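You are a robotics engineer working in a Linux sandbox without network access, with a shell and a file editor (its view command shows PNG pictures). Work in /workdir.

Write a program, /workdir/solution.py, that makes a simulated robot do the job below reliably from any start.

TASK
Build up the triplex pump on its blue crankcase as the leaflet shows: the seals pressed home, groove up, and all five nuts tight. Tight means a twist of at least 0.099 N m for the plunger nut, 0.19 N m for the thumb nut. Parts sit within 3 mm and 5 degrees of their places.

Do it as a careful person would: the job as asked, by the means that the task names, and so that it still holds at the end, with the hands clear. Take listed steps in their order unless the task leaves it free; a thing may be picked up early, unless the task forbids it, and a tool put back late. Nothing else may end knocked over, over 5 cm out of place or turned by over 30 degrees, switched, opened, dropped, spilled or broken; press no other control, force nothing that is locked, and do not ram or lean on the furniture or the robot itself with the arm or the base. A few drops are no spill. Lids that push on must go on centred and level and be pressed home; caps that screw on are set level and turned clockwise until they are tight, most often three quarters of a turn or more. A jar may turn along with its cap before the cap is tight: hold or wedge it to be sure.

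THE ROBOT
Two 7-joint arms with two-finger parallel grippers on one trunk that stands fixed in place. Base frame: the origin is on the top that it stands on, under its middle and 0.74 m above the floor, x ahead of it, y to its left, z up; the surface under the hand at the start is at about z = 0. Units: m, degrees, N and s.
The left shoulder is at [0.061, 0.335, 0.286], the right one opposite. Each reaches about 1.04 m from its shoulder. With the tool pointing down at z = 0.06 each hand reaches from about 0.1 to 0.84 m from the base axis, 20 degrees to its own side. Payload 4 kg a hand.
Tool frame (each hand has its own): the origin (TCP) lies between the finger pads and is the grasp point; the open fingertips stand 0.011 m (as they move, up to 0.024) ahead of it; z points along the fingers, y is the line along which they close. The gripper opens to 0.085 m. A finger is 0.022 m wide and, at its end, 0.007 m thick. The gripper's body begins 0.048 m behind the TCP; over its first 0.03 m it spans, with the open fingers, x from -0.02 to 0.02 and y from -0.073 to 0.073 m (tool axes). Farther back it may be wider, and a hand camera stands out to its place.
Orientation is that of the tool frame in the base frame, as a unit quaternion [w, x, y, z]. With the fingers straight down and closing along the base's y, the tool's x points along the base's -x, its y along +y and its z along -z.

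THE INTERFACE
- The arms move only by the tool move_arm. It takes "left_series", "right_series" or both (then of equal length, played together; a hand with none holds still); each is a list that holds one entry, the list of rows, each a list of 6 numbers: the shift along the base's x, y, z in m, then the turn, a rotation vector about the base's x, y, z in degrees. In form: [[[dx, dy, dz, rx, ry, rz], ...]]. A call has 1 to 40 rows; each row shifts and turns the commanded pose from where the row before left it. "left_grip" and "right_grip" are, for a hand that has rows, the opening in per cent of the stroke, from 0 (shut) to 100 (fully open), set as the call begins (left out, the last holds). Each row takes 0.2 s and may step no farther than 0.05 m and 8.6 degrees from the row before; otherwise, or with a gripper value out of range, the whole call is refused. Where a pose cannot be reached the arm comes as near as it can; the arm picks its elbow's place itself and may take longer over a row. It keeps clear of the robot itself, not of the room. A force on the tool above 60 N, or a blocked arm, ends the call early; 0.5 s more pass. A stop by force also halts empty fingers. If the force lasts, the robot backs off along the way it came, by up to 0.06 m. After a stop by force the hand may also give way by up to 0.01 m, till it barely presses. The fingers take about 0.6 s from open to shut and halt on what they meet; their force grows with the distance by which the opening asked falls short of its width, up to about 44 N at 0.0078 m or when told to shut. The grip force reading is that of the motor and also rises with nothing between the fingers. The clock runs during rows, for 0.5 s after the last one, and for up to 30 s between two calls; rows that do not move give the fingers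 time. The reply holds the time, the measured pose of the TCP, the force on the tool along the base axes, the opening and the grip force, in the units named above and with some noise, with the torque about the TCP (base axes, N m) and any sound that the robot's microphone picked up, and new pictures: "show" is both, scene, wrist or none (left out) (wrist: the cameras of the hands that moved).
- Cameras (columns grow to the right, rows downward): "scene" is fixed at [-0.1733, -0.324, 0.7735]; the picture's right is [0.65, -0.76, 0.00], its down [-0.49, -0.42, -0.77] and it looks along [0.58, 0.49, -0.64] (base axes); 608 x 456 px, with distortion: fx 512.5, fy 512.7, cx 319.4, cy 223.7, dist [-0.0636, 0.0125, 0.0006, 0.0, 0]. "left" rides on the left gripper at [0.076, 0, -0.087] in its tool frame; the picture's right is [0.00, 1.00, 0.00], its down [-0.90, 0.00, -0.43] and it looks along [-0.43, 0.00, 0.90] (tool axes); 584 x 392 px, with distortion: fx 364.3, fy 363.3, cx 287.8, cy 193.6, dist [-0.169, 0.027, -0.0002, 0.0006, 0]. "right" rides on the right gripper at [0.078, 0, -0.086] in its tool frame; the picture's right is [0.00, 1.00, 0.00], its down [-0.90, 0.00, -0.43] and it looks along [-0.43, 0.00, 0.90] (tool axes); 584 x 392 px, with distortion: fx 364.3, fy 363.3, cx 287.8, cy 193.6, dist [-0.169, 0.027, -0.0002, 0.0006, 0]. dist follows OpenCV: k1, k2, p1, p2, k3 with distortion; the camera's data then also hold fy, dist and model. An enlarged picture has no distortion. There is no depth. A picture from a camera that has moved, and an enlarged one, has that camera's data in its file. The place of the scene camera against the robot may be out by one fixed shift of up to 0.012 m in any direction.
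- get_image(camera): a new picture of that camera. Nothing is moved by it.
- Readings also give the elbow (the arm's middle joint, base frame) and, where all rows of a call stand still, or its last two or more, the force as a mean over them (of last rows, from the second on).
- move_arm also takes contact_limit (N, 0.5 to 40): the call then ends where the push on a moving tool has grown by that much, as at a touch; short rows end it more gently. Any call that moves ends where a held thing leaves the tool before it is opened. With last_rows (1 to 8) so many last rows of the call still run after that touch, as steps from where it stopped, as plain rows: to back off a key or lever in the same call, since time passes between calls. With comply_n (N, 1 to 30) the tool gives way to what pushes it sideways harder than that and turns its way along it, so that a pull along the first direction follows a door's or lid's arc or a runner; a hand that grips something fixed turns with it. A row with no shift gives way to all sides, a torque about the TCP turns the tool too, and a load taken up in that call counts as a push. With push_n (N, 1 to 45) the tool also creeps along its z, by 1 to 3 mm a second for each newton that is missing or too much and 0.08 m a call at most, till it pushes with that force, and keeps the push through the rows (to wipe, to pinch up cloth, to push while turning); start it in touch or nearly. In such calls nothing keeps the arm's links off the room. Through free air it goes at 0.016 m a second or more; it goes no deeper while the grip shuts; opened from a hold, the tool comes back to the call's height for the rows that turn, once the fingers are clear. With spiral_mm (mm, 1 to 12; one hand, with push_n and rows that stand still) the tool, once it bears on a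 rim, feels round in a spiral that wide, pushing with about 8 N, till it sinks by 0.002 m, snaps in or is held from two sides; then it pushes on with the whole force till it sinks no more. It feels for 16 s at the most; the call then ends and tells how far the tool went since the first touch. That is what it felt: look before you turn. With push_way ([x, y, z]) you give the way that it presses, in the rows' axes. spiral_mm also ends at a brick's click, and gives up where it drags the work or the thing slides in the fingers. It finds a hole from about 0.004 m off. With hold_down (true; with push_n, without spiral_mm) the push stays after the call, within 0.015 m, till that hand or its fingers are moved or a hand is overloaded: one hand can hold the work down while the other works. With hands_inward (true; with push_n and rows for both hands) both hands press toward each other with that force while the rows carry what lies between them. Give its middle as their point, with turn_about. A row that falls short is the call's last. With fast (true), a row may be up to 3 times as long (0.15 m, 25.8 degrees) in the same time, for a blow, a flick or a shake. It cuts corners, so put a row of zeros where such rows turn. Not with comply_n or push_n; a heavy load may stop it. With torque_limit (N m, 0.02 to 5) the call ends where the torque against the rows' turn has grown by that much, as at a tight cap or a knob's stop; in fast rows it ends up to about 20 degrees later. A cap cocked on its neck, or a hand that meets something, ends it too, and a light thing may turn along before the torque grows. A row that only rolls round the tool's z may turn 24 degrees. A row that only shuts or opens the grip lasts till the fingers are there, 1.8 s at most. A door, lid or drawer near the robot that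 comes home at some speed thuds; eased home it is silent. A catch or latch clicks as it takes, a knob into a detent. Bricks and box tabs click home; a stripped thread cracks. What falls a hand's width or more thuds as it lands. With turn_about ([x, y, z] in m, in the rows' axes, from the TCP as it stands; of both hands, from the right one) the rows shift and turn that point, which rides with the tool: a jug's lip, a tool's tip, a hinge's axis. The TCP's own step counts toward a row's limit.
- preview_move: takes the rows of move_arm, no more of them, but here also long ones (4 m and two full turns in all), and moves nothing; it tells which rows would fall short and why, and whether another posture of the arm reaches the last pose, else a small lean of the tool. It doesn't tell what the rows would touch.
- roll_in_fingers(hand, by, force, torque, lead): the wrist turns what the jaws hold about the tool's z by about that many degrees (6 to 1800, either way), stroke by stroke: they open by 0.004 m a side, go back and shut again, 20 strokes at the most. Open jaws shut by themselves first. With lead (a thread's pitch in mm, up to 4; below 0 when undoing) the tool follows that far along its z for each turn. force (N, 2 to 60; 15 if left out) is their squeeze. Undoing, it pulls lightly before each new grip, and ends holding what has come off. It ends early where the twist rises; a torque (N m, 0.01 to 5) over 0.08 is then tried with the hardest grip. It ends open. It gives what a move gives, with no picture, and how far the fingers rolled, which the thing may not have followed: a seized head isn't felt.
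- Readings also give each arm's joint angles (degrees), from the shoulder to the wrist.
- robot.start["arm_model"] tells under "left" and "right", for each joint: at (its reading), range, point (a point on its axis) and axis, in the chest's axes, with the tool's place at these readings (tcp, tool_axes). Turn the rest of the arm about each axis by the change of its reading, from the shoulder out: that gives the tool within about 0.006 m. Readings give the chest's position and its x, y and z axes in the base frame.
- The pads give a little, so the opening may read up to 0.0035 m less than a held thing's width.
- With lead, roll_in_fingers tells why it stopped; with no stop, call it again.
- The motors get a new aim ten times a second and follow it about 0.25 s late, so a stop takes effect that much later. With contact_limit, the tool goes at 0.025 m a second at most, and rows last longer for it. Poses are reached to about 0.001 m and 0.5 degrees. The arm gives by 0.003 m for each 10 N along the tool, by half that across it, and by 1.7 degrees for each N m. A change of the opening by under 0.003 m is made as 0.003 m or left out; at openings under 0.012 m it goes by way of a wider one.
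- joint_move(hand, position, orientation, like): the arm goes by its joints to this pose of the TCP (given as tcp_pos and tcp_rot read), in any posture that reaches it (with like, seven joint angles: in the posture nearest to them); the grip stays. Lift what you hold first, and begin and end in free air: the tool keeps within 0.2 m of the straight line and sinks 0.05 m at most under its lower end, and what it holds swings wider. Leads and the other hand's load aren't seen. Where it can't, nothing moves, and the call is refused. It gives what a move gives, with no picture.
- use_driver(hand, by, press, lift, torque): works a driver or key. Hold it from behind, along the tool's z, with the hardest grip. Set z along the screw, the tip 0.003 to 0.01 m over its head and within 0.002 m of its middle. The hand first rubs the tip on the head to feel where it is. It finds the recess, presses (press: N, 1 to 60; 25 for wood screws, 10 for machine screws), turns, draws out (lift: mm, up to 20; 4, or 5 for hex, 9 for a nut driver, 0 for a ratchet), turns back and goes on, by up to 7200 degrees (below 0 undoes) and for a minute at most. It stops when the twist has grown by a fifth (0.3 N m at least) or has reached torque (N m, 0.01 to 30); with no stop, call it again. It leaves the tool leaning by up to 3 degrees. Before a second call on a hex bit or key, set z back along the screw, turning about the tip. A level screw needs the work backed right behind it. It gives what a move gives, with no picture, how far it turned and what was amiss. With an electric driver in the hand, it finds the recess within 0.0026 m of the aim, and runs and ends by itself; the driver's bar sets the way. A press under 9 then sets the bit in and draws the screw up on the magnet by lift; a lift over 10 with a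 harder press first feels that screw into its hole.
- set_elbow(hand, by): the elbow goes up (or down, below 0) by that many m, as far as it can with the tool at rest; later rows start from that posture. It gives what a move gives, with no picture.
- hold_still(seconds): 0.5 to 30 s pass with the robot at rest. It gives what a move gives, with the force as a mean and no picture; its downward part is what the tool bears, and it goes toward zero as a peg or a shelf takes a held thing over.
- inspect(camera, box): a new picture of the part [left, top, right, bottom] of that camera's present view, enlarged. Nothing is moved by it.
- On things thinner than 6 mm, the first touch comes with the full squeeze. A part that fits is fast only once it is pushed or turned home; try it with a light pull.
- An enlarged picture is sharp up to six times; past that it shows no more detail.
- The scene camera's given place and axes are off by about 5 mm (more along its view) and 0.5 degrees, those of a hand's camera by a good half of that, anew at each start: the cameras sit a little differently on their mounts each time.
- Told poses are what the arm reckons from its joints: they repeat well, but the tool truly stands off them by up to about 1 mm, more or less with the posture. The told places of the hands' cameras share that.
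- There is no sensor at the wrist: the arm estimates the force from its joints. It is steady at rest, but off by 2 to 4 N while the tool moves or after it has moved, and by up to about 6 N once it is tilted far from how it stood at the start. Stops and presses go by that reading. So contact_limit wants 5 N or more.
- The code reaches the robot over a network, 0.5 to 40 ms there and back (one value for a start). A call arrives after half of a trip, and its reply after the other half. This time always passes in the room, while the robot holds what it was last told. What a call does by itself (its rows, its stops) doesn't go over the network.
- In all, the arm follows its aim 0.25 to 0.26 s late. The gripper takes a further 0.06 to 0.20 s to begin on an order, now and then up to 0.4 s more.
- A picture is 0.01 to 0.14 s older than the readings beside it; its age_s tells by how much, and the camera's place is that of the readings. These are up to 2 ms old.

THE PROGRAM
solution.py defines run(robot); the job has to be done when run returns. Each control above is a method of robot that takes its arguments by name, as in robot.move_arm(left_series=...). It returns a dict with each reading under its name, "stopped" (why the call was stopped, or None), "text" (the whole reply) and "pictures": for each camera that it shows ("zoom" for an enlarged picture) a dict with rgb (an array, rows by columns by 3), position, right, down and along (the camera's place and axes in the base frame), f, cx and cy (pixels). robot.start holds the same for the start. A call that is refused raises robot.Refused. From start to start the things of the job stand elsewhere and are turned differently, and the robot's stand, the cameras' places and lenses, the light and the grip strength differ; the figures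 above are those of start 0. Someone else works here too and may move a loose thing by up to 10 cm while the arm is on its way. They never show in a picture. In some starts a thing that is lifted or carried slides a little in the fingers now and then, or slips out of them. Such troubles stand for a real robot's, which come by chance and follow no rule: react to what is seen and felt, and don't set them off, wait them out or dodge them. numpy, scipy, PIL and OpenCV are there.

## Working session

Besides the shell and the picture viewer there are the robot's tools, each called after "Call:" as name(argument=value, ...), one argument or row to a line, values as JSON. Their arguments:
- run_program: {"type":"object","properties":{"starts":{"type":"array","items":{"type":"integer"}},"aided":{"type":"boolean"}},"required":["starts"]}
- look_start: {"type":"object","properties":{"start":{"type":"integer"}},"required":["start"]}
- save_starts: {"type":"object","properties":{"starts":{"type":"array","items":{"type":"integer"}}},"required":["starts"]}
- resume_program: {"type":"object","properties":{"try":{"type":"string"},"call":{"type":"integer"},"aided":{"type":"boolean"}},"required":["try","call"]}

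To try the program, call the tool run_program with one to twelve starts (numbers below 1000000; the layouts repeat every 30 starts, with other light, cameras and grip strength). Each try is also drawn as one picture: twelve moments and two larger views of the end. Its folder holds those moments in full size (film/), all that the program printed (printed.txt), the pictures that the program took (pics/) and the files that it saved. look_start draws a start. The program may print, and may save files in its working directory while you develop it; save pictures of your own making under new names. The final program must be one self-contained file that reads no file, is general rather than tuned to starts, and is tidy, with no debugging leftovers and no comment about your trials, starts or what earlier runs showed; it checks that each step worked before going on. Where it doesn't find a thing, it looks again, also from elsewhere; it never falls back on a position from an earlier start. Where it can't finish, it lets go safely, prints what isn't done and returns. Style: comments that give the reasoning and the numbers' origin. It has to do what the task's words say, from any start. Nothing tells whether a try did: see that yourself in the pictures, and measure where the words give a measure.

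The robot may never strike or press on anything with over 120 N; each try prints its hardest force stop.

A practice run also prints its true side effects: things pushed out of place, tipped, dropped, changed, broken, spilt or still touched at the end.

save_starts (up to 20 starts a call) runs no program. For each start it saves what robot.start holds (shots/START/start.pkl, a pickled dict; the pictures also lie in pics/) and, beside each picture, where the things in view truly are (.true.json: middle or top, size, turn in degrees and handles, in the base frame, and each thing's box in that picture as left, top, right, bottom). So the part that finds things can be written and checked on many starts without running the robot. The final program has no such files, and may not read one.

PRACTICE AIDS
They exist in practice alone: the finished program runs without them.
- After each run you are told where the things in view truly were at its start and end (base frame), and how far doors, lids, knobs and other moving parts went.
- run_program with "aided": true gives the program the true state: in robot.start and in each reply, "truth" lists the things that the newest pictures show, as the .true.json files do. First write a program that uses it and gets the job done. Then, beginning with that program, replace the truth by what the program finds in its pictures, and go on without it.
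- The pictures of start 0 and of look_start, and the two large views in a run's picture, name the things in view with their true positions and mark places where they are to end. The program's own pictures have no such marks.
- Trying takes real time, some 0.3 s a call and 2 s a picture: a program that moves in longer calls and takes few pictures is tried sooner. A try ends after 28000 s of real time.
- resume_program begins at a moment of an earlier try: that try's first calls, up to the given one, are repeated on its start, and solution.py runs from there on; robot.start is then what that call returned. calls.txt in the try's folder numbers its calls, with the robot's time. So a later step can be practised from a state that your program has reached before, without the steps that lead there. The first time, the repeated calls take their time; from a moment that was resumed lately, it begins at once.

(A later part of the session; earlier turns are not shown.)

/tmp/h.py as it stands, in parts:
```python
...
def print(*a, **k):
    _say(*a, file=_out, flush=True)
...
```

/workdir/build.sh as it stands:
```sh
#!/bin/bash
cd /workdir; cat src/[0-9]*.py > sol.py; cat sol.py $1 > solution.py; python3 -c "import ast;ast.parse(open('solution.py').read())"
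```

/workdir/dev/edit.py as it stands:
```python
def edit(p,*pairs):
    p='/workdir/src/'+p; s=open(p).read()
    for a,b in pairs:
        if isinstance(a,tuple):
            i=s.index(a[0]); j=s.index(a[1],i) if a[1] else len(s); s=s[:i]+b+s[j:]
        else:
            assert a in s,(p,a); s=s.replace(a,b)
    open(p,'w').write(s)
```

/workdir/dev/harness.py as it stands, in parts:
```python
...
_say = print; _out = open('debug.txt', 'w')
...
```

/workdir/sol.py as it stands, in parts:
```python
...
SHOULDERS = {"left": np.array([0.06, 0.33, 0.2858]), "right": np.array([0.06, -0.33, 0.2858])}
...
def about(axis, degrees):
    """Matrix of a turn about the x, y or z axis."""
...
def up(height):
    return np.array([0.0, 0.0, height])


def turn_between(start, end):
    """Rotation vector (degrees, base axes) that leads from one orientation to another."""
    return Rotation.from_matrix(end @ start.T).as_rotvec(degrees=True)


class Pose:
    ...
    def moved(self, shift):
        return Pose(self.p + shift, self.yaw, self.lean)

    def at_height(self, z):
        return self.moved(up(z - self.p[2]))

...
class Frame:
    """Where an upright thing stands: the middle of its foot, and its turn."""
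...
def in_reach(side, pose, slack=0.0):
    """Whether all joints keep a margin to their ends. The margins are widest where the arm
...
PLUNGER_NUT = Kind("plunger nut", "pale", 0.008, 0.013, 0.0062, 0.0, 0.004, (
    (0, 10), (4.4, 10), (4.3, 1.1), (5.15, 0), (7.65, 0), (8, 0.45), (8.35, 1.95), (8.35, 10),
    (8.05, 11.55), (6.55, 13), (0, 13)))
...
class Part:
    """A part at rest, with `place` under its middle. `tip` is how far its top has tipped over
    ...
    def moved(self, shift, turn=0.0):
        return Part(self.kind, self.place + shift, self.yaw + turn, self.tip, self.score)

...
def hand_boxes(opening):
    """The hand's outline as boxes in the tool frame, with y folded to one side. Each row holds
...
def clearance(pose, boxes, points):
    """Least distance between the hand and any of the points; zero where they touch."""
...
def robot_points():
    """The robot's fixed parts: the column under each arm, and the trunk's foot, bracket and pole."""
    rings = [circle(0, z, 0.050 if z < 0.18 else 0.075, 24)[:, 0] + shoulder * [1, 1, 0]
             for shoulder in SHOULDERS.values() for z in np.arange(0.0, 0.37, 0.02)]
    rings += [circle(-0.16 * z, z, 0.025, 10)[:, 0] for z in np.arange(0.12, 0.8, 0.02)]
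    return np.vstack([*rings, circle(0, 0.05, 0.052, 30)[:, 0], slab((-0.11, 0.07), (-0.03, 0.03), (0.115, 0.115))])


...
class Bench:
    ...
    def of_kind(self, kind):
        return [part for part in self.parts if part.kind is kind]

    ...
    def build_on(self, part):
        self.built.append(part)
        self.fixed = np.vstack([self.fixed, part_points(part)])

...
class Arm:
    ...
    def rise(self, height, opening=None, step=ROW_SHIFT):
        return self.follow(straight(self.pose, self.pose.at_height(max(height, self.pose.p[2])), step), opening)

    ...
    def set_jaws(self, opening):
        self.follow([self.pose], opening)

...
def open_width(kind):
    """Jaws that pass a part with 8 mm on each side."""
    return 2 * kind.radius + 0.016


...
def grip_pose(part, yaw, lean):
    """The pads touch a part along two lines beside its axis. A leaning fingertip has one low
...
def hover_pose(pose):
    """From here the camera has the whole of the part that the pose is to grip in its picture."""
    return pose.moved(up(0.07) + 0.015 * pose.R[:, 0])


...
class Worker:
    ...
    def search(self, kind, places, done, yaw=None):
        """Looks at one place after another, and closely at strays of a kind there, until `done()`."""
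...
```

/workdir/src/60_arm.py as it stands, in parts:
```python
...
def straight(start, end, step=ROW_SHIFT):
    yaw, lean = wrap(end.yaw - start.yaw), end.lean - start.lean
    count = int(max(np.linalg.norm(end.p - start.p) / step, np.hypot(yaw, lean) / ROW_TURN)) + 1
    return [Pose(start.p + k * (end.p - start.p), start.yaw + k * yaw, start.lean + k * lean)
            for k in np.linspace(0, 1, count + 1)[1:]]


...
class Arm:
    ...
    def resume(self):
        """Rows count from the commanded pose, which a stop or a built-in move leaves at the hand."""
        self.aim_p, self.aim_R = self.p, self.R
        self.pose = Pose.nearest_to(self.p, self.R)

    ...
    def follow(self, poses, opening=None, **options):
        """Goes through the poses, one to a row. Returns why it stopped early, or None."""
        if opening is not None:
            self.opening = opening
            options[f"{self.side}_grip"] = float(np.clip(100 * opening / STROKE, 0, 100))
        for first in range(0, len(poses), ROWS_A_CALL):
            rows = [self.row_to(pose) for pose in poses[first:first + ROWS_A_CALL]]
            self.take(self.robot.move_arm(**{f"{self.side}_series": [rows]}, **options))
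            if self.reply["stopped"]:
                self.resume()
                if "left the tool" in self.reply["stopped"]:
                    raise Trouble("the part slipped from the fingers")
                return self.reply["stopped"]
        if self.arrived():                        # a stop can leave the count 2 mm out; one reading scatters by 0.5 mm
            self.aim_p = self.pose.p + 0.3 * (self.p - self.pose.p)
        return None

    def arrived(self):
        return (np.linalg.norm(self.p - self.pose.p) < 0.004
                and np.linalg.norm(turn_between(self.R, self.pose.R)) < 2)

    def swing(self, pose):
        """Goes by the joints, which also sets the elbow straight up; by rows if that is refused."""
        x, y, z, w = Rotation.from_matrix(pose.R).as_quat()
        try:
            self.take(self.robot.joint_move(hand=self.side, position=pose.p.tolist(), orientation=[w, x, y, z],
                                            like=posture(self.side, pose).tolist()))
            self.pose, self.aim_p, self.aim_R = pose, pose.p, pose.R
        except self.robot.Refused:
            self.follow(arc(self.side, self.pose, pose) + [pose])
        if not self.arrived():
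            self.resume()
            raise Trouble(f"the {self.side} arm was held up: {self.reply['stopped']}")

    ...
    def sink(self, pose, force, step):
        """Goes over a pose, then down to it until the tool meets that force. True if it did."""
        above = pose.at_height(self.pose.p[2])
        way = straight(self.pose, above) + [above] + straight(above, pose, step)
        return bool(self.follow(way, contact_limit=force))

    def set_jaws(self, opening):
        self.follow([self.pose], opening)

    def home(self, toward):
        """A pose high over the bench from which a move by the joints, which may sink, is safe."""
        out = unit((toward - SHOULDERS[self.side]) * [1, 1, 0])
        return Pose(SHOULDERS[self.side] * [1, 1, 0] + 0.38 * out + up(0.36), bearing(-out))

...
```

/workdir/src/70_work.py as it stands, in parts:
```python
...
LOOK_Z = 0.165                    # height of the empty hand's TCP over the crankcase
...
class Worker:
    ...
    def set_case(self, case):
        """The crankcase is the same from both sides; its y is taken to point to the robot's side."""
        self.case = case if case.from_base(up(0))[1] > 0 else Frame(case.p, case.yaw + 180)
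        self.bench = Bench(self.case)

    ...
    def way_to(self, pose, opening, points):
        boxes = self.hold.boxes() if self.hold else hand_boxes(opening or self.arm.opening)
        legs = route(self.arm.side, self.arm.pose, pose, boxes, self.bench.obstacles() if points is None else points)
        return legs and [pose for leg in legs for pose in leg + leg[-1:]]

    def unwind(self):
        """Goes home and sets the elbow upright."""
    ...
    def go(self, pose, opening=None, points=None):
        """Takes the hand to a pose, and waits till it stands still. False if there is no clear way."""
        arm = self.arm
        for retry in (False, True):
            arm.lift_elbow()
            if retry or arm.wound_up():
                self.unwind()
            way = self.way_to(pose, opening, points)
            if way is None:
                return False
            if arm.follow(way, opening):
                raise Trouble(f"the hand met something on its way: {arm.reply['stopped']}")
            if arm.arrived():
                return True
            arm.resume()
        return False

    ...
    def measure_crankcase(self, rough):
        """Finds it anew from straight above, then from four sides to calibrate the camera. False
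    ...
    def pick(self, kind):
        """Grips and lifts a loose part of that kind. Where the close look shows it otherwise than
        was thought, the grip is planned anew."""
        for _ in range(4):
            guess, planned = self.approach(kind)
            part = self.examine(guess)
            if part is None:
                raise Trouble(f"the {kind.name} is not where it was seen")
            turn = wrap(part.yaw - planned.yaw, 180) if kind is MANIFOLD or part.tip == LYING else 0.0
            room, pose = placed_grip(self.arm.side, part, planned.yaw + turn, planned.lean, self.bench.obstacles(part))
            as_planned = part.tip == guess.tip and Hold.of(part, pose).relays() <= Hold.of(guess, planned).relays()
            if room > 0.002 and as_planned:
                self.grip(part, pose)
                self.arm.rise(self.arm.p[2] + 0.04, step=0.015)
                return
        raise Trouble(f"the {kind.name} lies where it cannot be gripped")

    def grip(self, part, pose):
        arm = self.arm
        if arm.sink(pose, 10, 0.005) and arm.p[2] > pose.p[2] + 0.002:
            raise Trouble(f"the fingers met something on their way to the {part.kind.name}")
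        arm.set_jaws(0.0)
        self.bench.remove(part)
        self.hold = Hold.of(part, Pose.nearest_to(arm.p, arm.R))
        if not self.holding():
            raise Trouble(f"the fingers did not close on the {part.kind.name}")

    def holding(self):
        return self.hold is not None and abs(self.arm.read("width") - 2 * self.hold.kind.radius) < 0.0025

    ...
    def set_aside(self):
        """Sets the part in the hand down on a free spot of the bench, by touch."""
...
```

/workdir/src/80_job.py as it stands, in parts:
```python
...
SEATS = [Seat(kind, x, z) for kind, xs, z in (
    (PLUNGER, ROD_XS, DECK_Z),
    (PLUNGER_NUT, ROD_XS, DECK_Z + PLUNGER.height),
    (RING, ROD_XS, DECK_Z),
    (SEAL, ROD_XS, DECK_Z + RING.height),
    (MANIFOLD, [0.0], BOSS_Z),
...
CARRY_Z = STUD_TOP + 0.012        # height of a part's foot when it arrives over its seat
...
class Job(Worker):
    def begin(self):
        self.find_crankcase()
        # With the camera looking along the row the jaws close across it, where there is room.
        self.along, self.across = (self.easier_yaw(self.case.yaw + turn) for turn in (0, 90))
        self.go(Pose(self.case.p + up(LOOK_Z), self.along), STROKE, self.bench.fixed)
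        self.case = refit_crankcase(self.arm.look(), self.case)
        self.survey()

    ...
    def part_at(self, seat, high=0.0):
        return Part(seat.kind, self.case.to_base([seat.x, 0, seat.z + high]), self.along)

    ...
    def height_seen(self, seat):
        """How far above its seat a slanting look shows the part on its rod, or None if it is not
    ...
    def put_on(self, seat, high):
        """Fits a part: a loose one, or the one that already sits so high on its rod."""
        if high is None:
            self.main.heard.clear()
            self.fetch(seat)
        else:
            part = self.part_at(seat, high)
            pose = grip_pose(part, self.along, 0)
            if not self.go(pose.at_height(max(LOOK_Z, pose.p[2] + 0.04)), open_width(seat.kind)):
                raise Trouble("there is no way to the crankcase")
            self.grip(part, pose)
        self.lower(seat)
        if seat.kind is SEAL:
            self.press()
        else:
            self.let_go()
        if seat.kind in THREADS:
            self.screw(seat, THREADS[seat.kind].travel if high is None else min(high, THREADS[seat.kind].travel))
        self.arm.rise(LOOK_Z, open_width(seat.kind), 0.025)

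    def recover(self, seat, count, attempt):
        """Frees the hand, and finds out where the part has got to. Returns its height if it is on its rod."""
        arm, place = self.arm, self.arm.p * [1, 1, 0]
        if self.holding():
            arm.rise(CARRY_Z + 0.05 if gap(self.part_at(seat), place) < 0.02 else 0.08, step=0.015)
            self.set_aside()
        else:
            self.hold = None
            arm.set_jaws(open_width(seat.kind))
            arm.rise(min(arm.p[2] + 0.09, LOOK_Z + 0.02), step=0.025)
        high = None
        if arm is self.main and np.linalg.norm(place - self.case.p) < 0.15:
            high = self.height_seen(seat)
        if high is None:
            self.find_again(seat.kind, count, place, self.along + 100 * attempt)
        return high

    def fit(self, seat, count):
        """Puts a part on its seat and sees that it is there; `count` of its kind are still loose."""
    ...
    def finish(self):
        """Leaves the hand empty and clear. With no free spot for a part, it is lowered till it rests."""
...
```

```bash
cd /workdir && grep -n -E "Setback|Stopped|built" runs/027_start126/debug.txt; n=$(grep -n Setback runs/027_start126/debug.txt | head -1 | cut -d: -f1); sed -n "$((n-3)),$((n+26))p" runs/027_start126/debug.txt | cut -c1-200
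```

```text
70:Setback: the part slipped from the fingers.
77:Setback: the fingers did not close on the plunger nut.
254:The pump is built.
   #105 move_ l3 t396.4 p[0.1614 0.4512 0.068 ] F[0.7 0.3 0.4] Tz-0.14 w0.0157 q[-40  29  14 137  -8  39  10] 
   #106 move_ l11 t399.2 p[0.2753 0.5347 0.0673] F[1.6 0.1 0.8] Tz0.06 w0.0157 q[-36  38  13 111 -10  56   6] 
   #107 move_ l3 t400.2 p[0.2754 0.5348 0.043 ] F[ 1.2 -0.2  1.4] Tz-0.04 w0.0 q[-37  41  12 111 -11  53   7] stopped in row 3 (left hand): the held thing left the tool; the commanded pose is now the 
Setback: the part slipped from the fingers.
   #108 move_ l1 t401.4 p[0.2754 0.5348 0.0429] F[ 1.2 -0.3  1.4] Tz-0.04 w0.032 q[-37  41  12 112 -11  53   7] 
   #109 move_ l4 t402.7 p[0.2753 0.5344 0.1338] F[ 1.9 -1.7  0.4] Tz-0.39 w0.032 q[-35  30  14 108  -8  67   4] 
   #110 move_ l18 t407.6 p[0.3145 0.4957 0.3095] F[1.1 0.  0.2] Tz-0.07 w0.0851 q[   0   11   11  102   22   86 -130] 
   #112 move_ l18 t412.8 p[0.2335 0.4779 0.0965] F[2.6 0.2 1.1] Tz0.01 w0.0317 q[-22  19  23 136 -12  35  15] 
   #115 move_ l16 t417.6 p[0.2233 0.4669 0.028 ] F[0.2 0.3 1.2] Tz0.12 w0.0317 q[-31  31  12 142 -22  16  24] 
   #116 move_ l1 t418.7 p[0.2233 0.467  0.028 ] F[0.1 0.1 0.9] Tz0.11 w0.0 q[-31  31  12 142 -22  16  24] 
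Setback: the fingers did not close on the plunger nut.
   #117 move_ l1 t419.9 p[0.2233 0.467  0.0279] F[0.2 0.1 0.8] Tz0.11 w0.032 q[-31  31  12 142 -22  16  24] 
   #118 move_ l4 t421.2 p[0.2238 0.467  0.1176] F[ 1.6 -0.5  0.8] Tz-0.18 w0.032 q[-19  14  25 137  -8  39  11] 
   #119 move_ l22 t426.4 p[0.2772 0.4528 0.3092] F[ 0.8 -0.5  0.3] Tz-0.13 w0.0851 q[  -3   12   12  101   12   94 -151] 
   #121 move_ l21 t432.4 p[0.1821 0.4628 0.0926] F[ 0.9 -0.3  1.7] Tz-0.02 w0.0317 q[-25  28  32 132 -16  50  20] 
   #124 move_ l15 t437.1 p[0.1748 0.4499 0.0291] F[1.5 1.1 1.8] Tz0.04 w0.0317 q[-30  38  25 136 -25  35  27] 
   #125 move_ l1 t438.0 p[0.1747 0.4499 0.0292] F[1.5 0.9 2.2] Tz0.07 w0.0157 q[-30  38  25 136 -25  35  27] 
   #126 move_ l3 t439.1 p[0.175  0.4504 0.0688] F[ 0.4 -0.1 -0.4] Tz0.01 w0.0157 q[-26  31  30 136 -19  43  22] 
   #127 move_ l10 t441.7 p[0.2753 0.5349 0.0691] F[1.6 0.2 1.8] Tz-0.08 w0.0157 q[-25  40  30 111 -20  59  18] 
   #128 move_ l3 t442.9 p[0.2758 0.535  0.0445] F[ 1.1 -0.4  2.3] Tz0.02 w0.0157 q[-26  43  28 112 -22  56  19] 
   #129 move_ l21 t446.5 p[0.2752 0.5357 0.0292] F[1.4 0.4 2.8] Tz0.05 w0.0157 q[-27  45  27 112 -23  54  19] stopped in row 16 (left hand): the force on the tool changed by as much as was asked; the 
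   #130 move_ l1 t447.4 p[0.2752 0.5357 0.0292] F[1.6 0.2 2.3] Tz0.06 w0.0317 q[-27  45  27 112 -23  54  19] 
   #131 move_ l3 t448.6 p[0.2754 0.5347 0.0798] F[ 3.3 -0.3  1.2] Tz-0.3 w0.0317 q[-25  39  30 111 -19  61  17] 
   #132 move_ l10 t451.2 p[0.2829 0.5405 0.0982] F[ 1.5 -0.3  2.1] Tz-0.01 w0.0317 q[-22  22  28 130 -19  32  24] 
   #135 move_ l16 t456.0 p[0.2729 0.5308 0.0278] F[-0.5 -1.7  0.4] Tz0.05 w0.0317 q[-33  32  14 135 -30  16  34] 
   #136 move_ l1 t457.1 p[0.2728 0.5308 0.0277] F[-0.6 -1.7  0.5] Tz0.06 w0.016 q[-33  32  14 135 -30  16  34] 
   #137 move_ l3 t458.3 p[0.2729 0.5313 0.0684] F[ 1.6 -0.7  0.3] Tz-0.12 w0.016 q[-26  25  23 134 -24  25  28] 
   #138 move_ l24 t463.6 p[0.36   0.1711 0.162 ] F[ 2.1 -1.2  0.1] Tz0.0 w0.016 q[ 23  16  -6 118   2  46  60] 
   #141 move_ l26 t468.5 p[0.3597 0.1709 0.1231] F[ 0.7 -1.2  1.6] Tz0.19 w0.016 q[ 23  21  -6 121   4  38  59] stopped in row 21 (left hand): the force on the tool changed by as much as was asked; th
   #142 move_ l1 t469.4 p[0.3597 0.171  0.123 ] F[ 0.6 -1.3  1.2] Tz0.18 w0.032 q[ 23  21  -6 121   4  38  59] 
```

```bash
cd /workdir && cat > dev/exp5.py <<'E'

def run(robot):
    print(*[l for l in robot.start['text'].split('\n') if not l.startswith(('left', 'chest'))], sep='\n')
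E
./build.sh dev/exp5.py
```

```text
(no output)
```

Call:
resume_program(
  try="025_start126",
  call=158,
)

```text
start 126: the program ran to its end; ended at 680 s after 0 calls; force stops 0; side effects: none; picture: runs/028_start126/film.png
truly, at the start (base frame, m): ceramic plunger middle [0.457, 0.22, 0.02], turned 1.0 degrees; brass ring middle [0.227, 0.054, 0.005], turned 129.0 degrees; ceramic plunger middle [0.499, 0.245, 0.02], turned -170.0 degrees; brass ring middle [0.289, -0.097, 0.005], turned 163.0 degrees; ceramic plunger middle [0.305, 0.531, 0.02], turned -20.0 degrees; brass ring middle [0.359, -0.071, 0.005], turned 45.0 degrees; pump manifold middle [0.542, -0.085, 0.028], turned 0.0 degrees; plunger nut middle [0.481, 0.009, 0.007], turned -69.0 degrees; plunger seal middle [0.467, 0.341, 0.005], turned 124.0 degrees; plunger nut middle [0.141, 0.267, 0.007], turned -24.0 degrees; plunger seal middle [0.182, 0.182, 0.005], turned -41.0 degrees; plunger nut middle [0.159, 0.449, 0.007], turned 66.0 degrees; plunger seal middle [0.391, -0.174, 0.005], turned 172.0 degrees; thumb nut middle [0.296, 0.447, 0.007], turned -94.0 degrees; thumb nut middle [0.397, 0.365, 0.007], turned 135.0 degrees; push pin middle [0.347, -0.235, 0.016], turned -90.0 degrees
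truly, at the end (base frame, m): ceramic plunger middle [0.36, 0.17, 0.068], turned -100.0 degrees; brass ring middle [0.227, 0.054, 0.005], turned 129.0 degrees; ceramic plunger middle [0.36, 0.21, 0.068], turned -110.0 degrees; brass ring middle [0.289, -0.097, 0.005], turned 163.0 degrees; ceramic plunger middle [0.36, 0.13, 0.068], turned -151.0 degrees; brass ring middle [0.359, -0.071, 0.005], turned 45.0 degrees; pump manifold middle [0.542, -0.085, 0.028], turned 0.0 degrees; plunger nut middle [0.36, 0.13, 0.094], turned -124.0 degrees; plunger seal middle [0.467, 0.341, 0.005], turned 124.0 degrees; plunger nut middle [0.096, 0.273, 0.007], turned -24.0 degrees; plunger seal middle [0.182, 0.182, 0.005], turned -41.0 degrees; plunger nut middle [0.36, 0.17, 0.094], turned -83.0 degrees; thumb nut middle [0.397, 0.365, 0.007], turned 135.0 degrees
t: 680.2
right_tcp_pos: [0.1028, 0.2646, 0.091]
right_tcp_rot: [-0.116, 0.871, -0.406, -0.251]
right_contact_force: [0.1, -0.7, -1.5]
right_ft_torque: [0.3, 0.1, -0.04]
right_width: 0.032
right_finger_force: 0.1
right_joint angles: [68.8, 43.5, -5.4, 96.3, -48.5, 31.6, -82.1]
right_elbow: [0.1699, -0.0617, 0.5911]
right hand out of reach, approached as far as the arm can: row 1 (row 1: the arm would meet the robot's body; short by 0.004 m and 0.0 degrees)
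right joints allow a turn about the tool's z of: [20.0, 0.0]
```

```bash
cd /workdir && python3 - <<'E'
import pickle
for s in (0,4,1003,1010):
    st=pickle.load(open(f'shots/{s}/start.pkl','rb'));m=st['arm_model']['left']
    print(s,[j['point'] for j in (m['joints'] if 'joints' in m else m)[:2]],st['chest position'])
E
cat > dev/exp5.py <<'E'

def run(robot):
    arm = Arm(robot, "right"); col = SHOULDERS['left'] * [1, 1, 0]; pts = robot_points()
    def prev(poses):
        p, R, rows = arm.p, arm.R, []
        for q in poses:
            rows.append([float(v) for v in (*(q.p - p), *turn_between(R, q.R))]); p, R = q.p, q.R
        return robot.preview_move(right_series=[rows])['text']
    for way in (-58, -20):
      out = about('z', way)[:, 0]
      for lean, off in ((16, 0), (24, 0), (32, 0), (45, 0), (55, 0), (32, 30), (32, -30), (45, 45)):
        ds = np.arange(0.12, 0.049, -0.002)
        poses = [grip_pose(Part(PLUNGER_NUT, col + d * out), way + 180 + off, lean) for d in ds]
        poses = [poses[0].moved(up(.05))] + poses
        t = prev(poses)
        m = re.search(r'rows? (\d+)', t)
        k = int(m[1]) - 1 if m else None
        print(way, lean, off, k and round(ds[k - 1], 3), k and round(clearance(poses[k - 1], hand_boxes(0.032), pts), 4), k and in_reach('right', poses[k]), t[:150].replace('\n', ' '))
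E
./build.sh dev/exp5.py
```

```text
Traceback (most recent call last):
  File "<stdin>", line 4, in <module>
KeyError: slice(None, 2, None)
```

Call:
resume_program(
  try="025_start126",
  call=155,
)

```text
start 126: the program ran to its end; ended at 679 s after 16 calls; force stops 0; side effects: none; picture: runs/029_start126/film.png
truly, at the start (base frame, m): ceramic plunger middle [0.457, 0.22, 0.02], turned 1.0 degrees; brass ring middle [0.227, 0.054, 0.005], turned 129.0 degrees; ceramic plunger middle [0.499, 0.245, 0.02], turned -170.0 degrees; brass ring middle [0.289, -0.097, 0.005], turned 163.0 degrees; ceramic plunger middle [0.305, 0.531, 0.02], turned -20.0 degrees; brass ring middle [0.359, -0.071, 0.005], turned 45.0 degrees; pump manifold middle [0.542, -0.085, 0.028], turned 0.0 degrees; plunger nut middle [0.481, 0.009, 0.007], turned -69.0 degrees; plunger seal middle [0.467, 0.341, 0.005], turned 124.0 degrees; plunger nut middle [0.141, 0.267, 0.007], turned -24.0 degrees; plunger seal middle [0.182, 0.182, 0.005], turned -41.0 degrees; plunger nut middle [0.159, 0.449, 0.007], turned 66.0 degrees; plunger seal middle [0.391, -0.174, 0.005], turned 172.0 degrees; thumb nut middle [0.296, 0.447, 0.007], turned -94.0 degrees; thumb nut middle [0.397, 0.365, 0.007], turned 135.0 degrees; push pin middle [0.347, -0.235, 0.016], turned -90.0 degrees
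truly, at the end (base frame, m): ceramic plunger middle [0.36, 0.17, 0.068], turned -100.0 degrees; brass ring middle [0.227, 0.054, 0.005], turned 129.0 degrees; ceramic plunger middle [0.36, 0.21, 0.068], turned -110.0 degrees; brass ring middle [0.289, -0.097, 0.005], turned 163.0 degrees; ceramic plunger middle [0.36, 0.13, 0.068], turned -151.0 degrees; brass ring middle [0.359, -0.071, 0.005], turned 45.0 degrees; pump manifold middle [0.542, -0.085, 0.028], turned 0.0 degrees; plunger nut middle [0.36, 0.13, 0.094], turned -124.0 degrees; plunger seal middle [0.467, 0.341, 0.005], turned 124.0 degrees; plunger nut middle [0.096, 0.273, 0.007], turned -24.0 degrees; plunger seal middle [0.182, 0.182, 0.005], turned -41.0 degrees; plunger nut middle [0.36, 0.17, 0.094], turned -83.0 degrees; thumb nut middle [0.397, 0.365, 0.007], turned 135.0 degrees
-58 16 0 0.076 0.0 True right hand would fall short: row 24, 25, 26, 27, 28, 29, 30, 31, 32, 33, 34, 35, 36, 37 (row 24: the arm would meet the robot's body; short by 0.004 m
-58 24 0 0.06 0.0003 True right hand would fall short: row 32, 33, 34, 35, 36, 37 (row 32: the arm would meet the robot's body; short by 0.005 m and 0.0 degrees; no clear postu
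-58 32 0 None None None every row is in reach
-58 45 0 None None None every row is in reach
-58 55 0 None None None every row is in reach
-58 32 30 0.062 0.0 True right hand would fall short: row 31, 32, 33, 34, 35, 36, 37 (row 31: the arm would meet the robot's body; short by 0.005 m and 0.0 degrees; no clear p
-58 32 -30 0.058 0.0 False right hand would fall short: row 33, 34, 35, 36, 37 (row 33: the arm would meet the robot's body; short by 0.004 m and 0.0 degrees; no clear posture r
-58 45 45 0.064 0.0 True right hand would fall short: row 30, 31, 32, 33, 34, 35, 36, 37 (row 30: the arm would meet the robot's body; short by 0.004 m and 0.0 degrees; no cle
-20 16 0 0.078 0.0 True right hand would fall short: row 23, 24, 25, 26, 27, 28, 29, 30, 31, 32, 33, 34, 35, 36, 37 (row 23: the arm would meet the robot's body; short by 0.0
-20 24 0 0.064 0.0038 True right hand would fall short: row 30, 31, 32, 33, 34, 35, 36, 37 (row 30: the arm would meet the robot's body; short by 0.004 m and 0.0 degrees; no cle
-20 32 0 0.054 0.001 True right hand would fall short: row 35, 36, 37 (row 35: the arm would meet the robot's body; short by 0.005 m and 0.0 degrees; no clear posture reaches t
-20 45 0 0.052 0.0001 True right hand would fall short: row 36, 37 (row 36: the arm would meet the robot's body; short by 0.003 m and 0.0 degrees; no clear posture reaches the l
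-20 55 0 None None None every row is in reach
-20 32 30 0.066 0.0007 True right hand would fall short: row 29, 30, 31, 32, 33, 34, 35, 36, 37 (row 29: the arm would meet the robot's body; short by 0.003 m and 0.0 degrees; no
-20 32 -30 0.062 0.0 True right hand would fall short: row 31, 32, 33, 34, 35, 36, 37 (row 31: the arm would meet the robot's body; short by 0.004 m and 0.0 degrees; no clear p
-20 45 45 0 0 0 right hand would fall short: row 1, 2, 3, 4, 5, 6, 7, 8, 9, 10, 11, 12, 13, 14, 15, 16, 17, 18, 19, 20, 21, 22, 23, 24, 25, 26, 27, 28, 29, 30, 31, 32
```

```bash
cd /workdir && python3 - <<'E'
import pickle,glob
for s in (0,4,1003,1010,1011,1012):
    st=pickle.load(open(f'shots/{s}/start.pkl','rb'));m=st['arm_model']['left']
    k=[k for k in m if isinstance(m[k],(dict,list))]
    if s==0: print(str(m)[:500])
    j=m['joints'] if 'joints' in m else m
    print(s,[v['point'] for v in list(j.values() if isinstance(j,dict) else j)[:2]],st['chest position'])
E
```

```text
{'at': [5.7, 13.52, 30.91, 75.34, -6.9, 92.88, -155.93], 'range': [[-175.0, 175.0], [-126.0, 126.0], [-175.0, 175.0], [2.0, 145.0], [-175.0, 175.0], [-117.0, 117.0], [-175.0, 175.0]], 'point': [[0.06, 0.33, -0.1283], [0.0605, 0.3353, 0.0], [0.1101, 0.3368, 0.2046], [0.1617, 0.3262, 0.4084], [0.3542, 0.4055, 0.4184], [0.4508, 0.4487, 0.4239], [0.4512, 0.4486, 0.2565]], 'axis': [[0.0, 0.0, -1.0], [0.0993, 0.9951, 0.0], [0.2326, -0.0232, 0.9723], [-0.4118, 0.9033, 0.1201], [0.9113, 0.4085, 0.052], Traceback (most recent call last):
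  File "<stdin>", line 7, in <module>
TypeError: list indices must be integers or slices, not str
```

```bash
cd /workdir && cat > dev/e.py <<'E'
from edit import edit
edit('60_arm.py',
 ('''        """Goes through the poses, one to a row. Returns why it stopped early, or None."""''',
  '''        """Goes through the poses, one to a row. Returns why a force stopped it, or None; it also
        ends where the arm falls short."""'''),
 (("        if self.arrived():                        # a stop","    def swing"),
 '''            if "out of reach" in self.reply["text"] and not self.is_at(self.pose):
                self.resume()
                return None
        if self.is_at(self.pose):                 # a stop can leave the count 2 mm out; one reading scatters by 0.5 mm
            self.aim_p = self.pose.p + 0.3 * (self.p - self.pose.p)
        return None

    def is_at(self, pose):
        return np.linalg.norm(self.p - pose.p) < 0.004 and np.linalg.norm(turn_between(self.R, pose.R)) < 2

'''),
 ("        if not self.arrived():\n","        if not self.is_at(pose):\n"),
 (('        """Goes over a pose, then down to it until',"    def set_jaws"),
 '''        """Goes over a pose, then down to it until the tool meets that force; where a shoulder of
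        the robot overhangs the pose, it goes down on a slant. True if it gets all the way."""
        above = pose.at_height(self.pose.p[2])
        touch = self.follow(straight(self.pose, above) + [above] + straight(above, pose, step), contact_limit=force)
        if not touch and not self.is_at(pose):
            touch = self.follow(straight(self.pose, pose, step), contact_limit=force)
        return not touch and self.is_at(pose)

'''))
edit('70_work.py',
 ("        if arm.sink(pose, 10, 0.005) and arm.p[2] > pose.p[2] + 0.002:","        if not arm.sink(pose, 10, 0.005) and arm.p[2] > pose.p[2] + 0.002:"),
 ("            if arm.arrived():","            if arm.is_at(pose):"))
edit('80_job.py',
 ("""        high = None
        if arm is self.main and np""","""        if self.way_to(arm.home(self.case.p), None, None) is None:
            self.unwind()                         # from so tight a spot no other way could be planned either
        high = None
        if arm is self.main and np"""))
E
cd dev && python3 e.py && cd .. && grep -n "arrived" src/*; cat dev/harness.py > dev/exp5.py; cat >> dev/exp5.py <<'E'

def _run(robot):
    Job.find_crankcase = lambda s: (s.set_case(Frame([0.36, 0.17, 0], 90)), s.measure_crankcase(s.case))
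    job = Job(robot); job.begin()
    for seat in SEATS[:5]: job.bench.build_on(job.part_at(seat))
    job.bench.kinds = {s.kind for s in SEATS[5:]}
    print('known', [(p.place.round(3), round(p.score, 2)) for p in job.bench.of_kind(PLUNGER_NUT)])
    job.fit(SEATS[5], 1); job.finish(); _say('done')
E
./build.sh dev/exp5.py
```

```text
(no output)
```

Call:
resume_program(
  try="025_start126",
  call=144,
)

```text
start 126: the program ran to its end; ended at 772 s after 56 calls; force stops 0; side effects: tp nut1 is still touched; picture: runs/030_start126/film.png
truly, at the start (base frame, m): ceramic plunger middle [0.457, 0.22, 0.02], turned 1.0 degrees; brass ring middle [0.227, 0.054, 0.005], turned 129.0 degrees; ceramic plunger middle [0.499, 0.245, 0.02], turned -170.0 degrees; brass ring middle [0.289, -0.097, 0.005], turned 163.0 degrees; ceramic plunger middle [0.305, 0.531, 0.02], turned -20.0 degrees; brass ring middle [0.359, -0.071, 0.005], turned 45.0 degrees; pump manifold middle [0.542, -0.085, 0.028], turned 0.0 degrees; plunger nut middle [0.481, 0.009, 0.007], turned -69.0 degrees; plunger seal middle [0.467, 0.341, 0.005], turned 124.0 degrees; plunger nut middle [0.141, 0.267, 0.007], turned -24.0 degrees; plunger seal middle [0.182, 0.182, 0.005], turned -41.0 degrees; plunger nut middle [0.159, 0.449, 0.007], turned 66.0 degrees; plunger seal middle [0.391, -0.174, 0.005], turned 172.0 degrees; thumb nut middle [0.296, 0.447, 0.007], turned -94.0 degrees; thumb nut middle [0.397, 0.365, 0.007], turned 135.0 degrees; push pin middle [0.347, -0.235, 0.016], turned -90.0 degrees
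truly, at the end (base frame, m): ceramic plunger middle [0.36, 0.17, 0.068], turned -100.0 degrees; brass ring middle [0.227, 0.054, 0.005], turned 129.0 degrees; ceramic plunger middle [0.36, 0.21, 0.068], turned -110.0 degrees; brass ring middle [0.289, -0.097, 0.005], turned 163.0 degrees; ceramic plunger middle [0.36, 0.13, 0.068], turned -151.0 degrees; brass ring middle [0.359, -0.071, 0.005], turned 45.0 degrees; pump manifold middle [0.542, -0.085, 0.028], turned 0.0 degrees; plunger nut middle [0.36, 0.13, 0.094], turned -124.0 degrees; plunger seal middle [0.467, 0.341, 0.005], turned 124.0 degrees; plunger nut middle [0.096, 0.274, 0.024], turned -24.0 degrees; plunger seal middle [0.182, 0.182, 0.005], turned -41.0 degrees; plunger nut middle [0.36, 0.17, 0.094], turned -83.0 degrees; thumb nut middle [0.397, 0.365, 0.007], turned 135.0 degrees
~~~^^^^^^^^^^^^^^^^^^^^^^
  File "solution.py", line 1657, in recover
    self.set_aside()
    ~~~~~~~~~~~~~~^^
  File "solution.py", line 1488, in set_aside
    raise Trouble(f"there is no room to set the {self.hold.kind.name} down")
<run_path>.Trouble: there is no room to set the plunger nut down
```

```bash
cd /workdir && cut -c1-260 runs/030_start126/debug.txt | sed -n '12,62p' | sed -E 's/Tz[^ ]+ //; s/F\[[^]]*\] //'
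```

```text
   #18 move_ l13 t697.3 p[ 0.497  -0.0908  0.3094] w0.0851 q[ 22  51 -26  38 -10  97  95] 
   #20 move_ l12 t700.6 p[ 0.2425 -0.1279  0.3097] w0.0851 q[ 37  42 -36  59  -4  96 111] 
   #22 move_ l13 t704.1 p[0.2128 0.186  0.3101] w0.0851 q[-10   6 -32 109 -14  91 146] 
   #24 move_ l18 t708.5 p[0.1765 0.5253 0.31  ] w0.0851 q[-64   9  16 105 -14  95 158] 
   #26 move_ l12 t711.8 p[0.4334 0.5176 0.3099] w0.0851 q[-42  19   7  90 -31  83 117] 
   #28 move_ l12 t715.0 p[0.4734 0.2237 0.3096] w0.0851 q[-12  22 -10  86 -25  82 114] 
known [(array([0.095, 0.272, 0.   ]), 0.97), (array([-0.023,  0.32 ,  0.   ]), 0.56)]
   #30 move_ l16 t719.6 p[0.3956 0.1513 0.3599] w0.0851 q[33  9  7 87 -1 84  1] 
   #31 joint l t720.6 p[0.3956 0.1514 0.36  ] w0.0851 q[29  9  1 87  0 84  0] 
   #32 move_ l1 t721.4 p[0.3956 0.1514 0.3599] w0.0851 q[29  9  2 87  0 84  0] 
   #33 move_ l1 t722.1 p[0.3956 0.1514 0.36  ] w0.0851 q[29  9  2 87  0 84  0] 
   #34 joint l t725.7 p[0.4422 0.1556 0.9861] w0.0851 q[ 24 -15   0  62  -2  28   2] 
   #35 joint r t729.2 p[ 0.255  -0.0037  0.3599] w0.0851 q[57  9 -2 87  0 84  0] 
   #36 move_ r12 t732.2 p[0.3161 0.1589 0.22  ] w0.0851 q[ 98  30  32  96  14  42 -65] 
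   #38 move_ r11 t735.0 p[0.3365 0.1317 0.2195] w0.0851 q[ 50  20 -11 109   9  22  -6] 
   #40 move_ r21 t741.0 p[0.1087 0.2561 0.0911] w0.032 q[ 69  43  -4  98 -50  32 -80] 
   #43 move_ r15 t745.6 p[0.1024 0.2653 0.0284] w0.032 q[ 67  51  -8  97 -56  25 -72] 
   #44 move_ r1 t746.8 p[0.1024 0.2652 0.0283] w0.016 q[ 67  51  -8  97 -56  25 -72] 
   #45 move_ r3 t747.7 p[0.1019 0.2662 0.0458] w0.016 q[ 68  48  -7  97 -54  27 -74] 
Setback: there is no room to set the plunger nut down.
   #46 move_ r3 t750.0 p[0.1018 0.2662 0.0458] w0.016 q[ 68  48  -7  97 -54  27 -74] 
Setback: there is no room to set the plunger nut down.
   #47 move_ r3 t752.2 p[0.1018 0.2662 0.0458] w0.016 q[ 68  48  -7  97 -54  27 -74] 
Setback: there is no room to set the plunger nut down.
   #48 move_ r3 t754.5 p[0.1018 0.2662 0.0458] w0.016 q[ 68  48  -7  97 -54  27 -74] 
Setback: there is no room to set the plunger nut down.
   #49 move_ r3 t756.7 p[0.1018 0.2662 0.0458] w0.016 q[ 68  48  -7  97 -54  27 -74] 
Setback: there is no room to set the plunger nut down.
   #50 move_ r3 t758.9 p[0.1018 0.2662 0.0458] w0.016 q[ 68  48  -7  97 -54  27 -74] 
Setback: there is no room to set the plunger nut down.
   #51 move_ r3 t761.1 p[0.1018 0.2662 0.0458] w0.016 q[ 68  48  -7  97 -54  27 -74] 
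Setback: there is no room to set the plunger nut down.
   #52 move_ r3 t763.4 p[0.1018 0.2662 0.0458] w0.016 q[ 68  48  -7  97 -54  27 -74] 
Setback: there is no room to set the plunger nut down.
   #53 move_ r3 t765.6 p[0.1018 0.2662 0.0458] w0.016 q[ 68  48  -7  97 -54  27 -74] 
Setback: there is no room to set the plunger nut down.
   #54 move_ r3 t767.8 p[0.1018 0.2662 0.0458] w0.016 q[ 68  48  -7  97 -54  27 -74] 
Setback: there is no room to set the plunger nut down.
   #55 move_ r3 t770.0 p[0.1018 0.2662 0.0458] w0.016 q[ 68  48  -7  97 -54  27 -74] 
Setback: there is no room to set the plunger nut down.
   #56 move_ r3 t772.3 p[0.1018 0.2662 0.0458] w0.016 q[ 68  48  -7  97 -54  27 -74] 
Setback: there is no room to set the plunger nut down.
Traceback (most recent call last):
  File "solution.py", line 1746, in run
    try: _run(spy)
         ~~~~^^^^^
  File "solution.py", line 1757, in _run
    job.fit(SEATS[5], 1); job.finish(); _say('done')
    ~~~~~~~^^^^^^^^^^^^^
  File "solution.py", line 1687, in fit
    raise trouble
```

```bash
cd /workdir && cat > dev/e.py <<'E'
from edit import edit
edit('70_work.py',
 ("                self.arm.rise(self.arm.p[2] + 0.04, step=0.015)\n","                self.back_off()\n"),
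 ("    def holding(self):",'''    def back_off(self):
        """Leaves the bench the way the hand came; straight up, a shoulder may be in the way."""
        self.arm.follow(straight(self.arm.pose, hover_pose(self.arm.pose), 0.018))

    def holding(self):'''))
edit('80_job.py',
 (("        if self.holding():\n            arm.rise(CARRY_Z","        if high is None:\n            self.find_again"),
 """        at_case = arm is self.main and np.linalg.norm(place - self.case.p) < 0.15
        if not self.holding():
            self.hold = None
            arm.set_jaws(open_width(seat.kind))
        if at_case:
            arm.rise(LOOK_Z + 0.02, step=0.02)
        elif arm.p[2] < 0.08:
            self.back_off()
        if self.way_to(arm.home(self.case.p), None, None) is None:
            self.unwind()                         # from so tight a spot no other way could be planned either
        if self.hold:
            self.set_aside()
        high = self.height_seen(seat) if at_case else None
"""))
E
cd dev && python3 e.py && cd .. && ./build.sh dev/exp5.py
```

```text
(no output)
```

Call:
resume_program(
  try="025_start126",
  call=144,
)

```text
start 126: the program ran to its end; ended at 1003 s after 82 calls; force stops 0; side effects: none; picture: runs/031_start126/film.png
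truly, at the start (base frame, m): ceramic plunger middle [0.457, 0.22, 0.02], turned 1.0 degrees; brass ring middle [0.227, 0.054, 0.005], turned 129.0 degrees; ceramic plunger middle [0.499, 0.245, 0.02], turned -170.0 degrees; brass ring middle [0.289, -0.097, 0.005], turned 163.0 degrees; ceramic plunger middle [0.305, 0.531, 0.02], turned -20.0 degrees; brass ring middle [0.359, -0.071, 0.005], turned 45.0 degrees; pump manifold middle [0.542, -0.085, 0.028], turned 0.0 degrees; plunger nut middle [0.481, 0.009, 0.007], turned -69.0 degrees; plunger seal middle [0.467, 0.341, 0.005], turned 124.0 degrees; plunger nut middle [0.141, 0.267, 0.007], turned -24.0 degrees; plunger seal middle [0.182, 0.182, 0.005], turned -41.0 degrees; plunger nut middle [0.159, 0.449, 0.007], turned 66.0 degrees; plunger seal middle [0.391, -0.174, 0.005], turned 172.0 degrees; thumb nut middle [0.296, 0.447, 0.007], turned -94.0 degrees; thumb nut middle [0.397, 0.365, 0.007], turned 135.0 degrees; push pin middle [0.347, -0.235, 0.016], turned -90.0 degrees
truly, at the end (base frame, m): ceramic plunger middle [0.36, 0.17, 0.068], turned -100.0 degrees; brass ring middle [0.227, 0.054, 0.005], turned 129.0 degrees; ceramic plunger middle [0.36, 0.21, 0.068], turned -110.0 degrees; brass ring middle [0.289, -0.097, 0.005], turned 163.0 degrees; ceramic plunger middle [0.36, 0.13, 0.068], turned -151.0 degrees; brass ring middle [0.359, -0.071, 0.005], turned 45.0 degrees; pump manifold middle [0.542, -0.085, 0.028], turned 0.0 degrees; plunger nut middle [0.36, 0.13, 0.094], turned -124.0 degrees; plunger seal middle [0.467, 0.341, 0.005], turned 124.0 degrees; plunger nut middle [0.36, 0.21, 0.094], turned -158.0 degrees; plunger seal middle [0.182, 0.182, 0.005], turned -41.0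 degrees; plunger nut middle [0.36, 0.17, 0.094], turned -83.0 degrees; plunger seal middle [0.391, -0.174, 0.005], turned 172.0 degrees; thumb nut middle [0.296, 0.447, 0.007], turned -94.0 degrees; thumb nut middle [0.397, 0.365, 0.007], turned 135.0 degrees; leaflet middle [0.629, 0.17, 0.133], turned -90.0 degrees
done
```

```bash
cd /workdir && cut -c1-200 runs/031_start126/debug.txt | sed -n '26,62p' | sed -E 's/Tz[^ ]+ //; s/F\[[^]]*\] //'
```

```text
   #38 move_ r11 t734.9 p[0.3367 0.1314 0.2198] w0.0851 q[ 49  20 -13 109  11  22  -9] 
   #40 move_ r21 t740.7 p[0.1085 0.2554 0.0912] w0.032 q[ 68  43  -6  98 -48  31 -81] 
   #43 move_ r15 t745.2 p[0.1024 0.265  0.0278] w0.032 q[ 66  51 -10  97 -53  24 -74] 
   #44 move_ r1 t746.4 p[0.1024 0.2649 0.0277] w0.016 q[ 66  51 -10  97 -53  24 -74] 
   #45 move_ r4 t747.7 p[0.1095 0.2556 0.0901] w0.016 q[ 68  43  -5  98 -49  32 -80] 
   #46 move_ r12 t750.7 p[0.1566 0.0421 0.0677] w0.016 q[ 39  36 -15 130 -70  24 -34] 
   #47 move_ r3 t751.9 p[0.1565 0.0421 0.0434] w0.016 q[ 37  40 -18 131 -78  20 -24] 
   #48 move_ r21 t755.5 p[0.1569 0.0426 0.0279] w0.016 q[ 36  44 -20 131 -85  18 -16] stopped in row 15 (right hand): the force on the tool changed by as much as was asked; the
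   #49 move_ r1 t756.4 p[0.1569 0.0426 0.0278] w0.0317 q[ 36  44 -20 131 -85  18 -16] 
   #50 move_ r3 t757.6 p[0.1563 0.0424 0.0782] w0.0317 q[ 40  34 -14 130 -67  25 -38] 
   #51 move_ r21 t762.4 p[ 0.2548 -0.0038  0.3593] w0.0317 q[ 49  10 -12  86   2  84  -2] 
   #52 joint r t763.6 p[ 0.2553 -0.0038  0.3598] w0.0317 q[57  9 -2 86  0 84  0] 
   #53 move_ r1 t764.3 p[ 0.2554 -0.004   0.3599] w0.0317 q[57  9 -2 86  0 84  0] 
   #54 move_ r1 t765.0 p[ 0.2554 -0.0039  0.3598] w0.0317 q[57  9 -2 86  0 84  0] 
   #55 joint r t768.6 p[0.1798 0.0727 0.9853] w0.0317 q[ 72 -15   0  62  -2  28   2] 
   #56 joint l t772.1 p[0.3951 0.1516 0.3598] w0.0851 q[25  9 -4 87  0 84  0] 
   #57 move_ l14 t776.1 p[0.1631 0.0492 0.0976] w0.0323 q[ 61  21 -11 130   8  30 -68] 
   #60 move_ l17 t781.1 p[0.15   0.0513 0.0272] w0.0323 q[ 68  32  -5 135  11  13 -73] 
   #61 move_ l1 t782.3 p[0.15   0.0513 0.0273] w0.0157 q[ 68  32  -5 135  11  13 -73] 
   #62 move_ l4 t783.6 p[0.1647 0.048  0.0983] w0.0157 q[ 61  21 -11 130   7  30 -67] 
   #63 move_ l16 t787.4 p[0.3596 0.2101 0.162 ] w0.0157 q[  0  16 -26 121  10  45  57] 
   #66 move_ l26 t792.1 p[0.3595 0.2102 0.123 ] w0.0157 q[  2  21 -24 124  14  38  54] stopped in row 21 (left hand): the force on the tool changed by as much as was asked; t
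   #67 move_ l1 t793.1 p[0.3594 0.2102 0.123 ] w0.0317 q[  2  21 -24 124  14  38  54] 
   #68 move_ l1 t793.8 p[0.3606 0.2102 0.1232] w0.0317 q[  2  21 -25 124  14  38  55] 
   #69 roll_ l t851.5 p[0.36   0.2107 0.1222] w0.025 q[ -9  24 -39 123  23  40  45]  fingers rolled: 720.0 strokes: 6
   #70 move_ l1 t852.2 p[0.3599 0.2092 0.1202] w0.025 q[ -8  24 -39 124  24  39  43] 
   #71 roll_ l t910.7 p[0.3594 0.2107 0.1181] w0.025 q[ -8  24 -39 124  25  39  42]  fingers rolled: 720.0 strokes: 6
   #72 move_ l1 t911.4 p[0.3607 0.2101 0.1182] w0.025 q[ -9  25 -39 124  25  40  43] 
   #73 roll_ l t970.3 p[0.3596 0.2106 0.1157] w0.025 q[ -8  25 -39 124  25  39  43]  fingers rolled: 720.0 strokes: 6
   #74 move_ l1 t971.0 p[0.3596 0.2106 0.1157] w0.025 q[ -8  25 -39 124  25  39  43] 
   #75 roll_ l t984.9 p[0.3597 0.2098 0.1157] w0.025 q[ -6  24 -36 124  23  38  37] the twist at the wrist rose to the torque asked for fingers rolled: 42.0 strokes: 2
   #76 move_ l1 t985.6 p[0.3597 0.2099 0.117 ] w0.025 q[ -6  24 -36 124  22  38  38] 
   #77 roll_ l t997.0 p[0.3598 0.2099 0.1168] w0.025 q[ -6  24 -36 124  23  38  39] the twist at the wrist rose to the torque asked for fingers rolled: 2.0 strokes: 2
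   #78 move_ l2 t997.9 p[0.3594 0.2098 0.1654] w0.0317 q[-11  18 -41 120  16  47  46] 
   #79 move_ l16 t1002.1 p[0.4066 0.2105 0.1917] w0.0851 q[  3  30 -17  93   2  76 -20] 
   #82 move_ l3 t1003.5 p[0.4061 0.2107 0.3107] w0.0851 q[  3  24 -18  80   0  96 -21] 
real 266 from 16:39:06
```

```bash
cd /workdir && ./build.sh && cmp sol.py solution.py && python3 dev/unused.py; awk 'length>120{print FNR": "length}' solution.py; cp solution.py keep/final2.py
```

```text
unused name CELL 776
unused name FENCE 777
```

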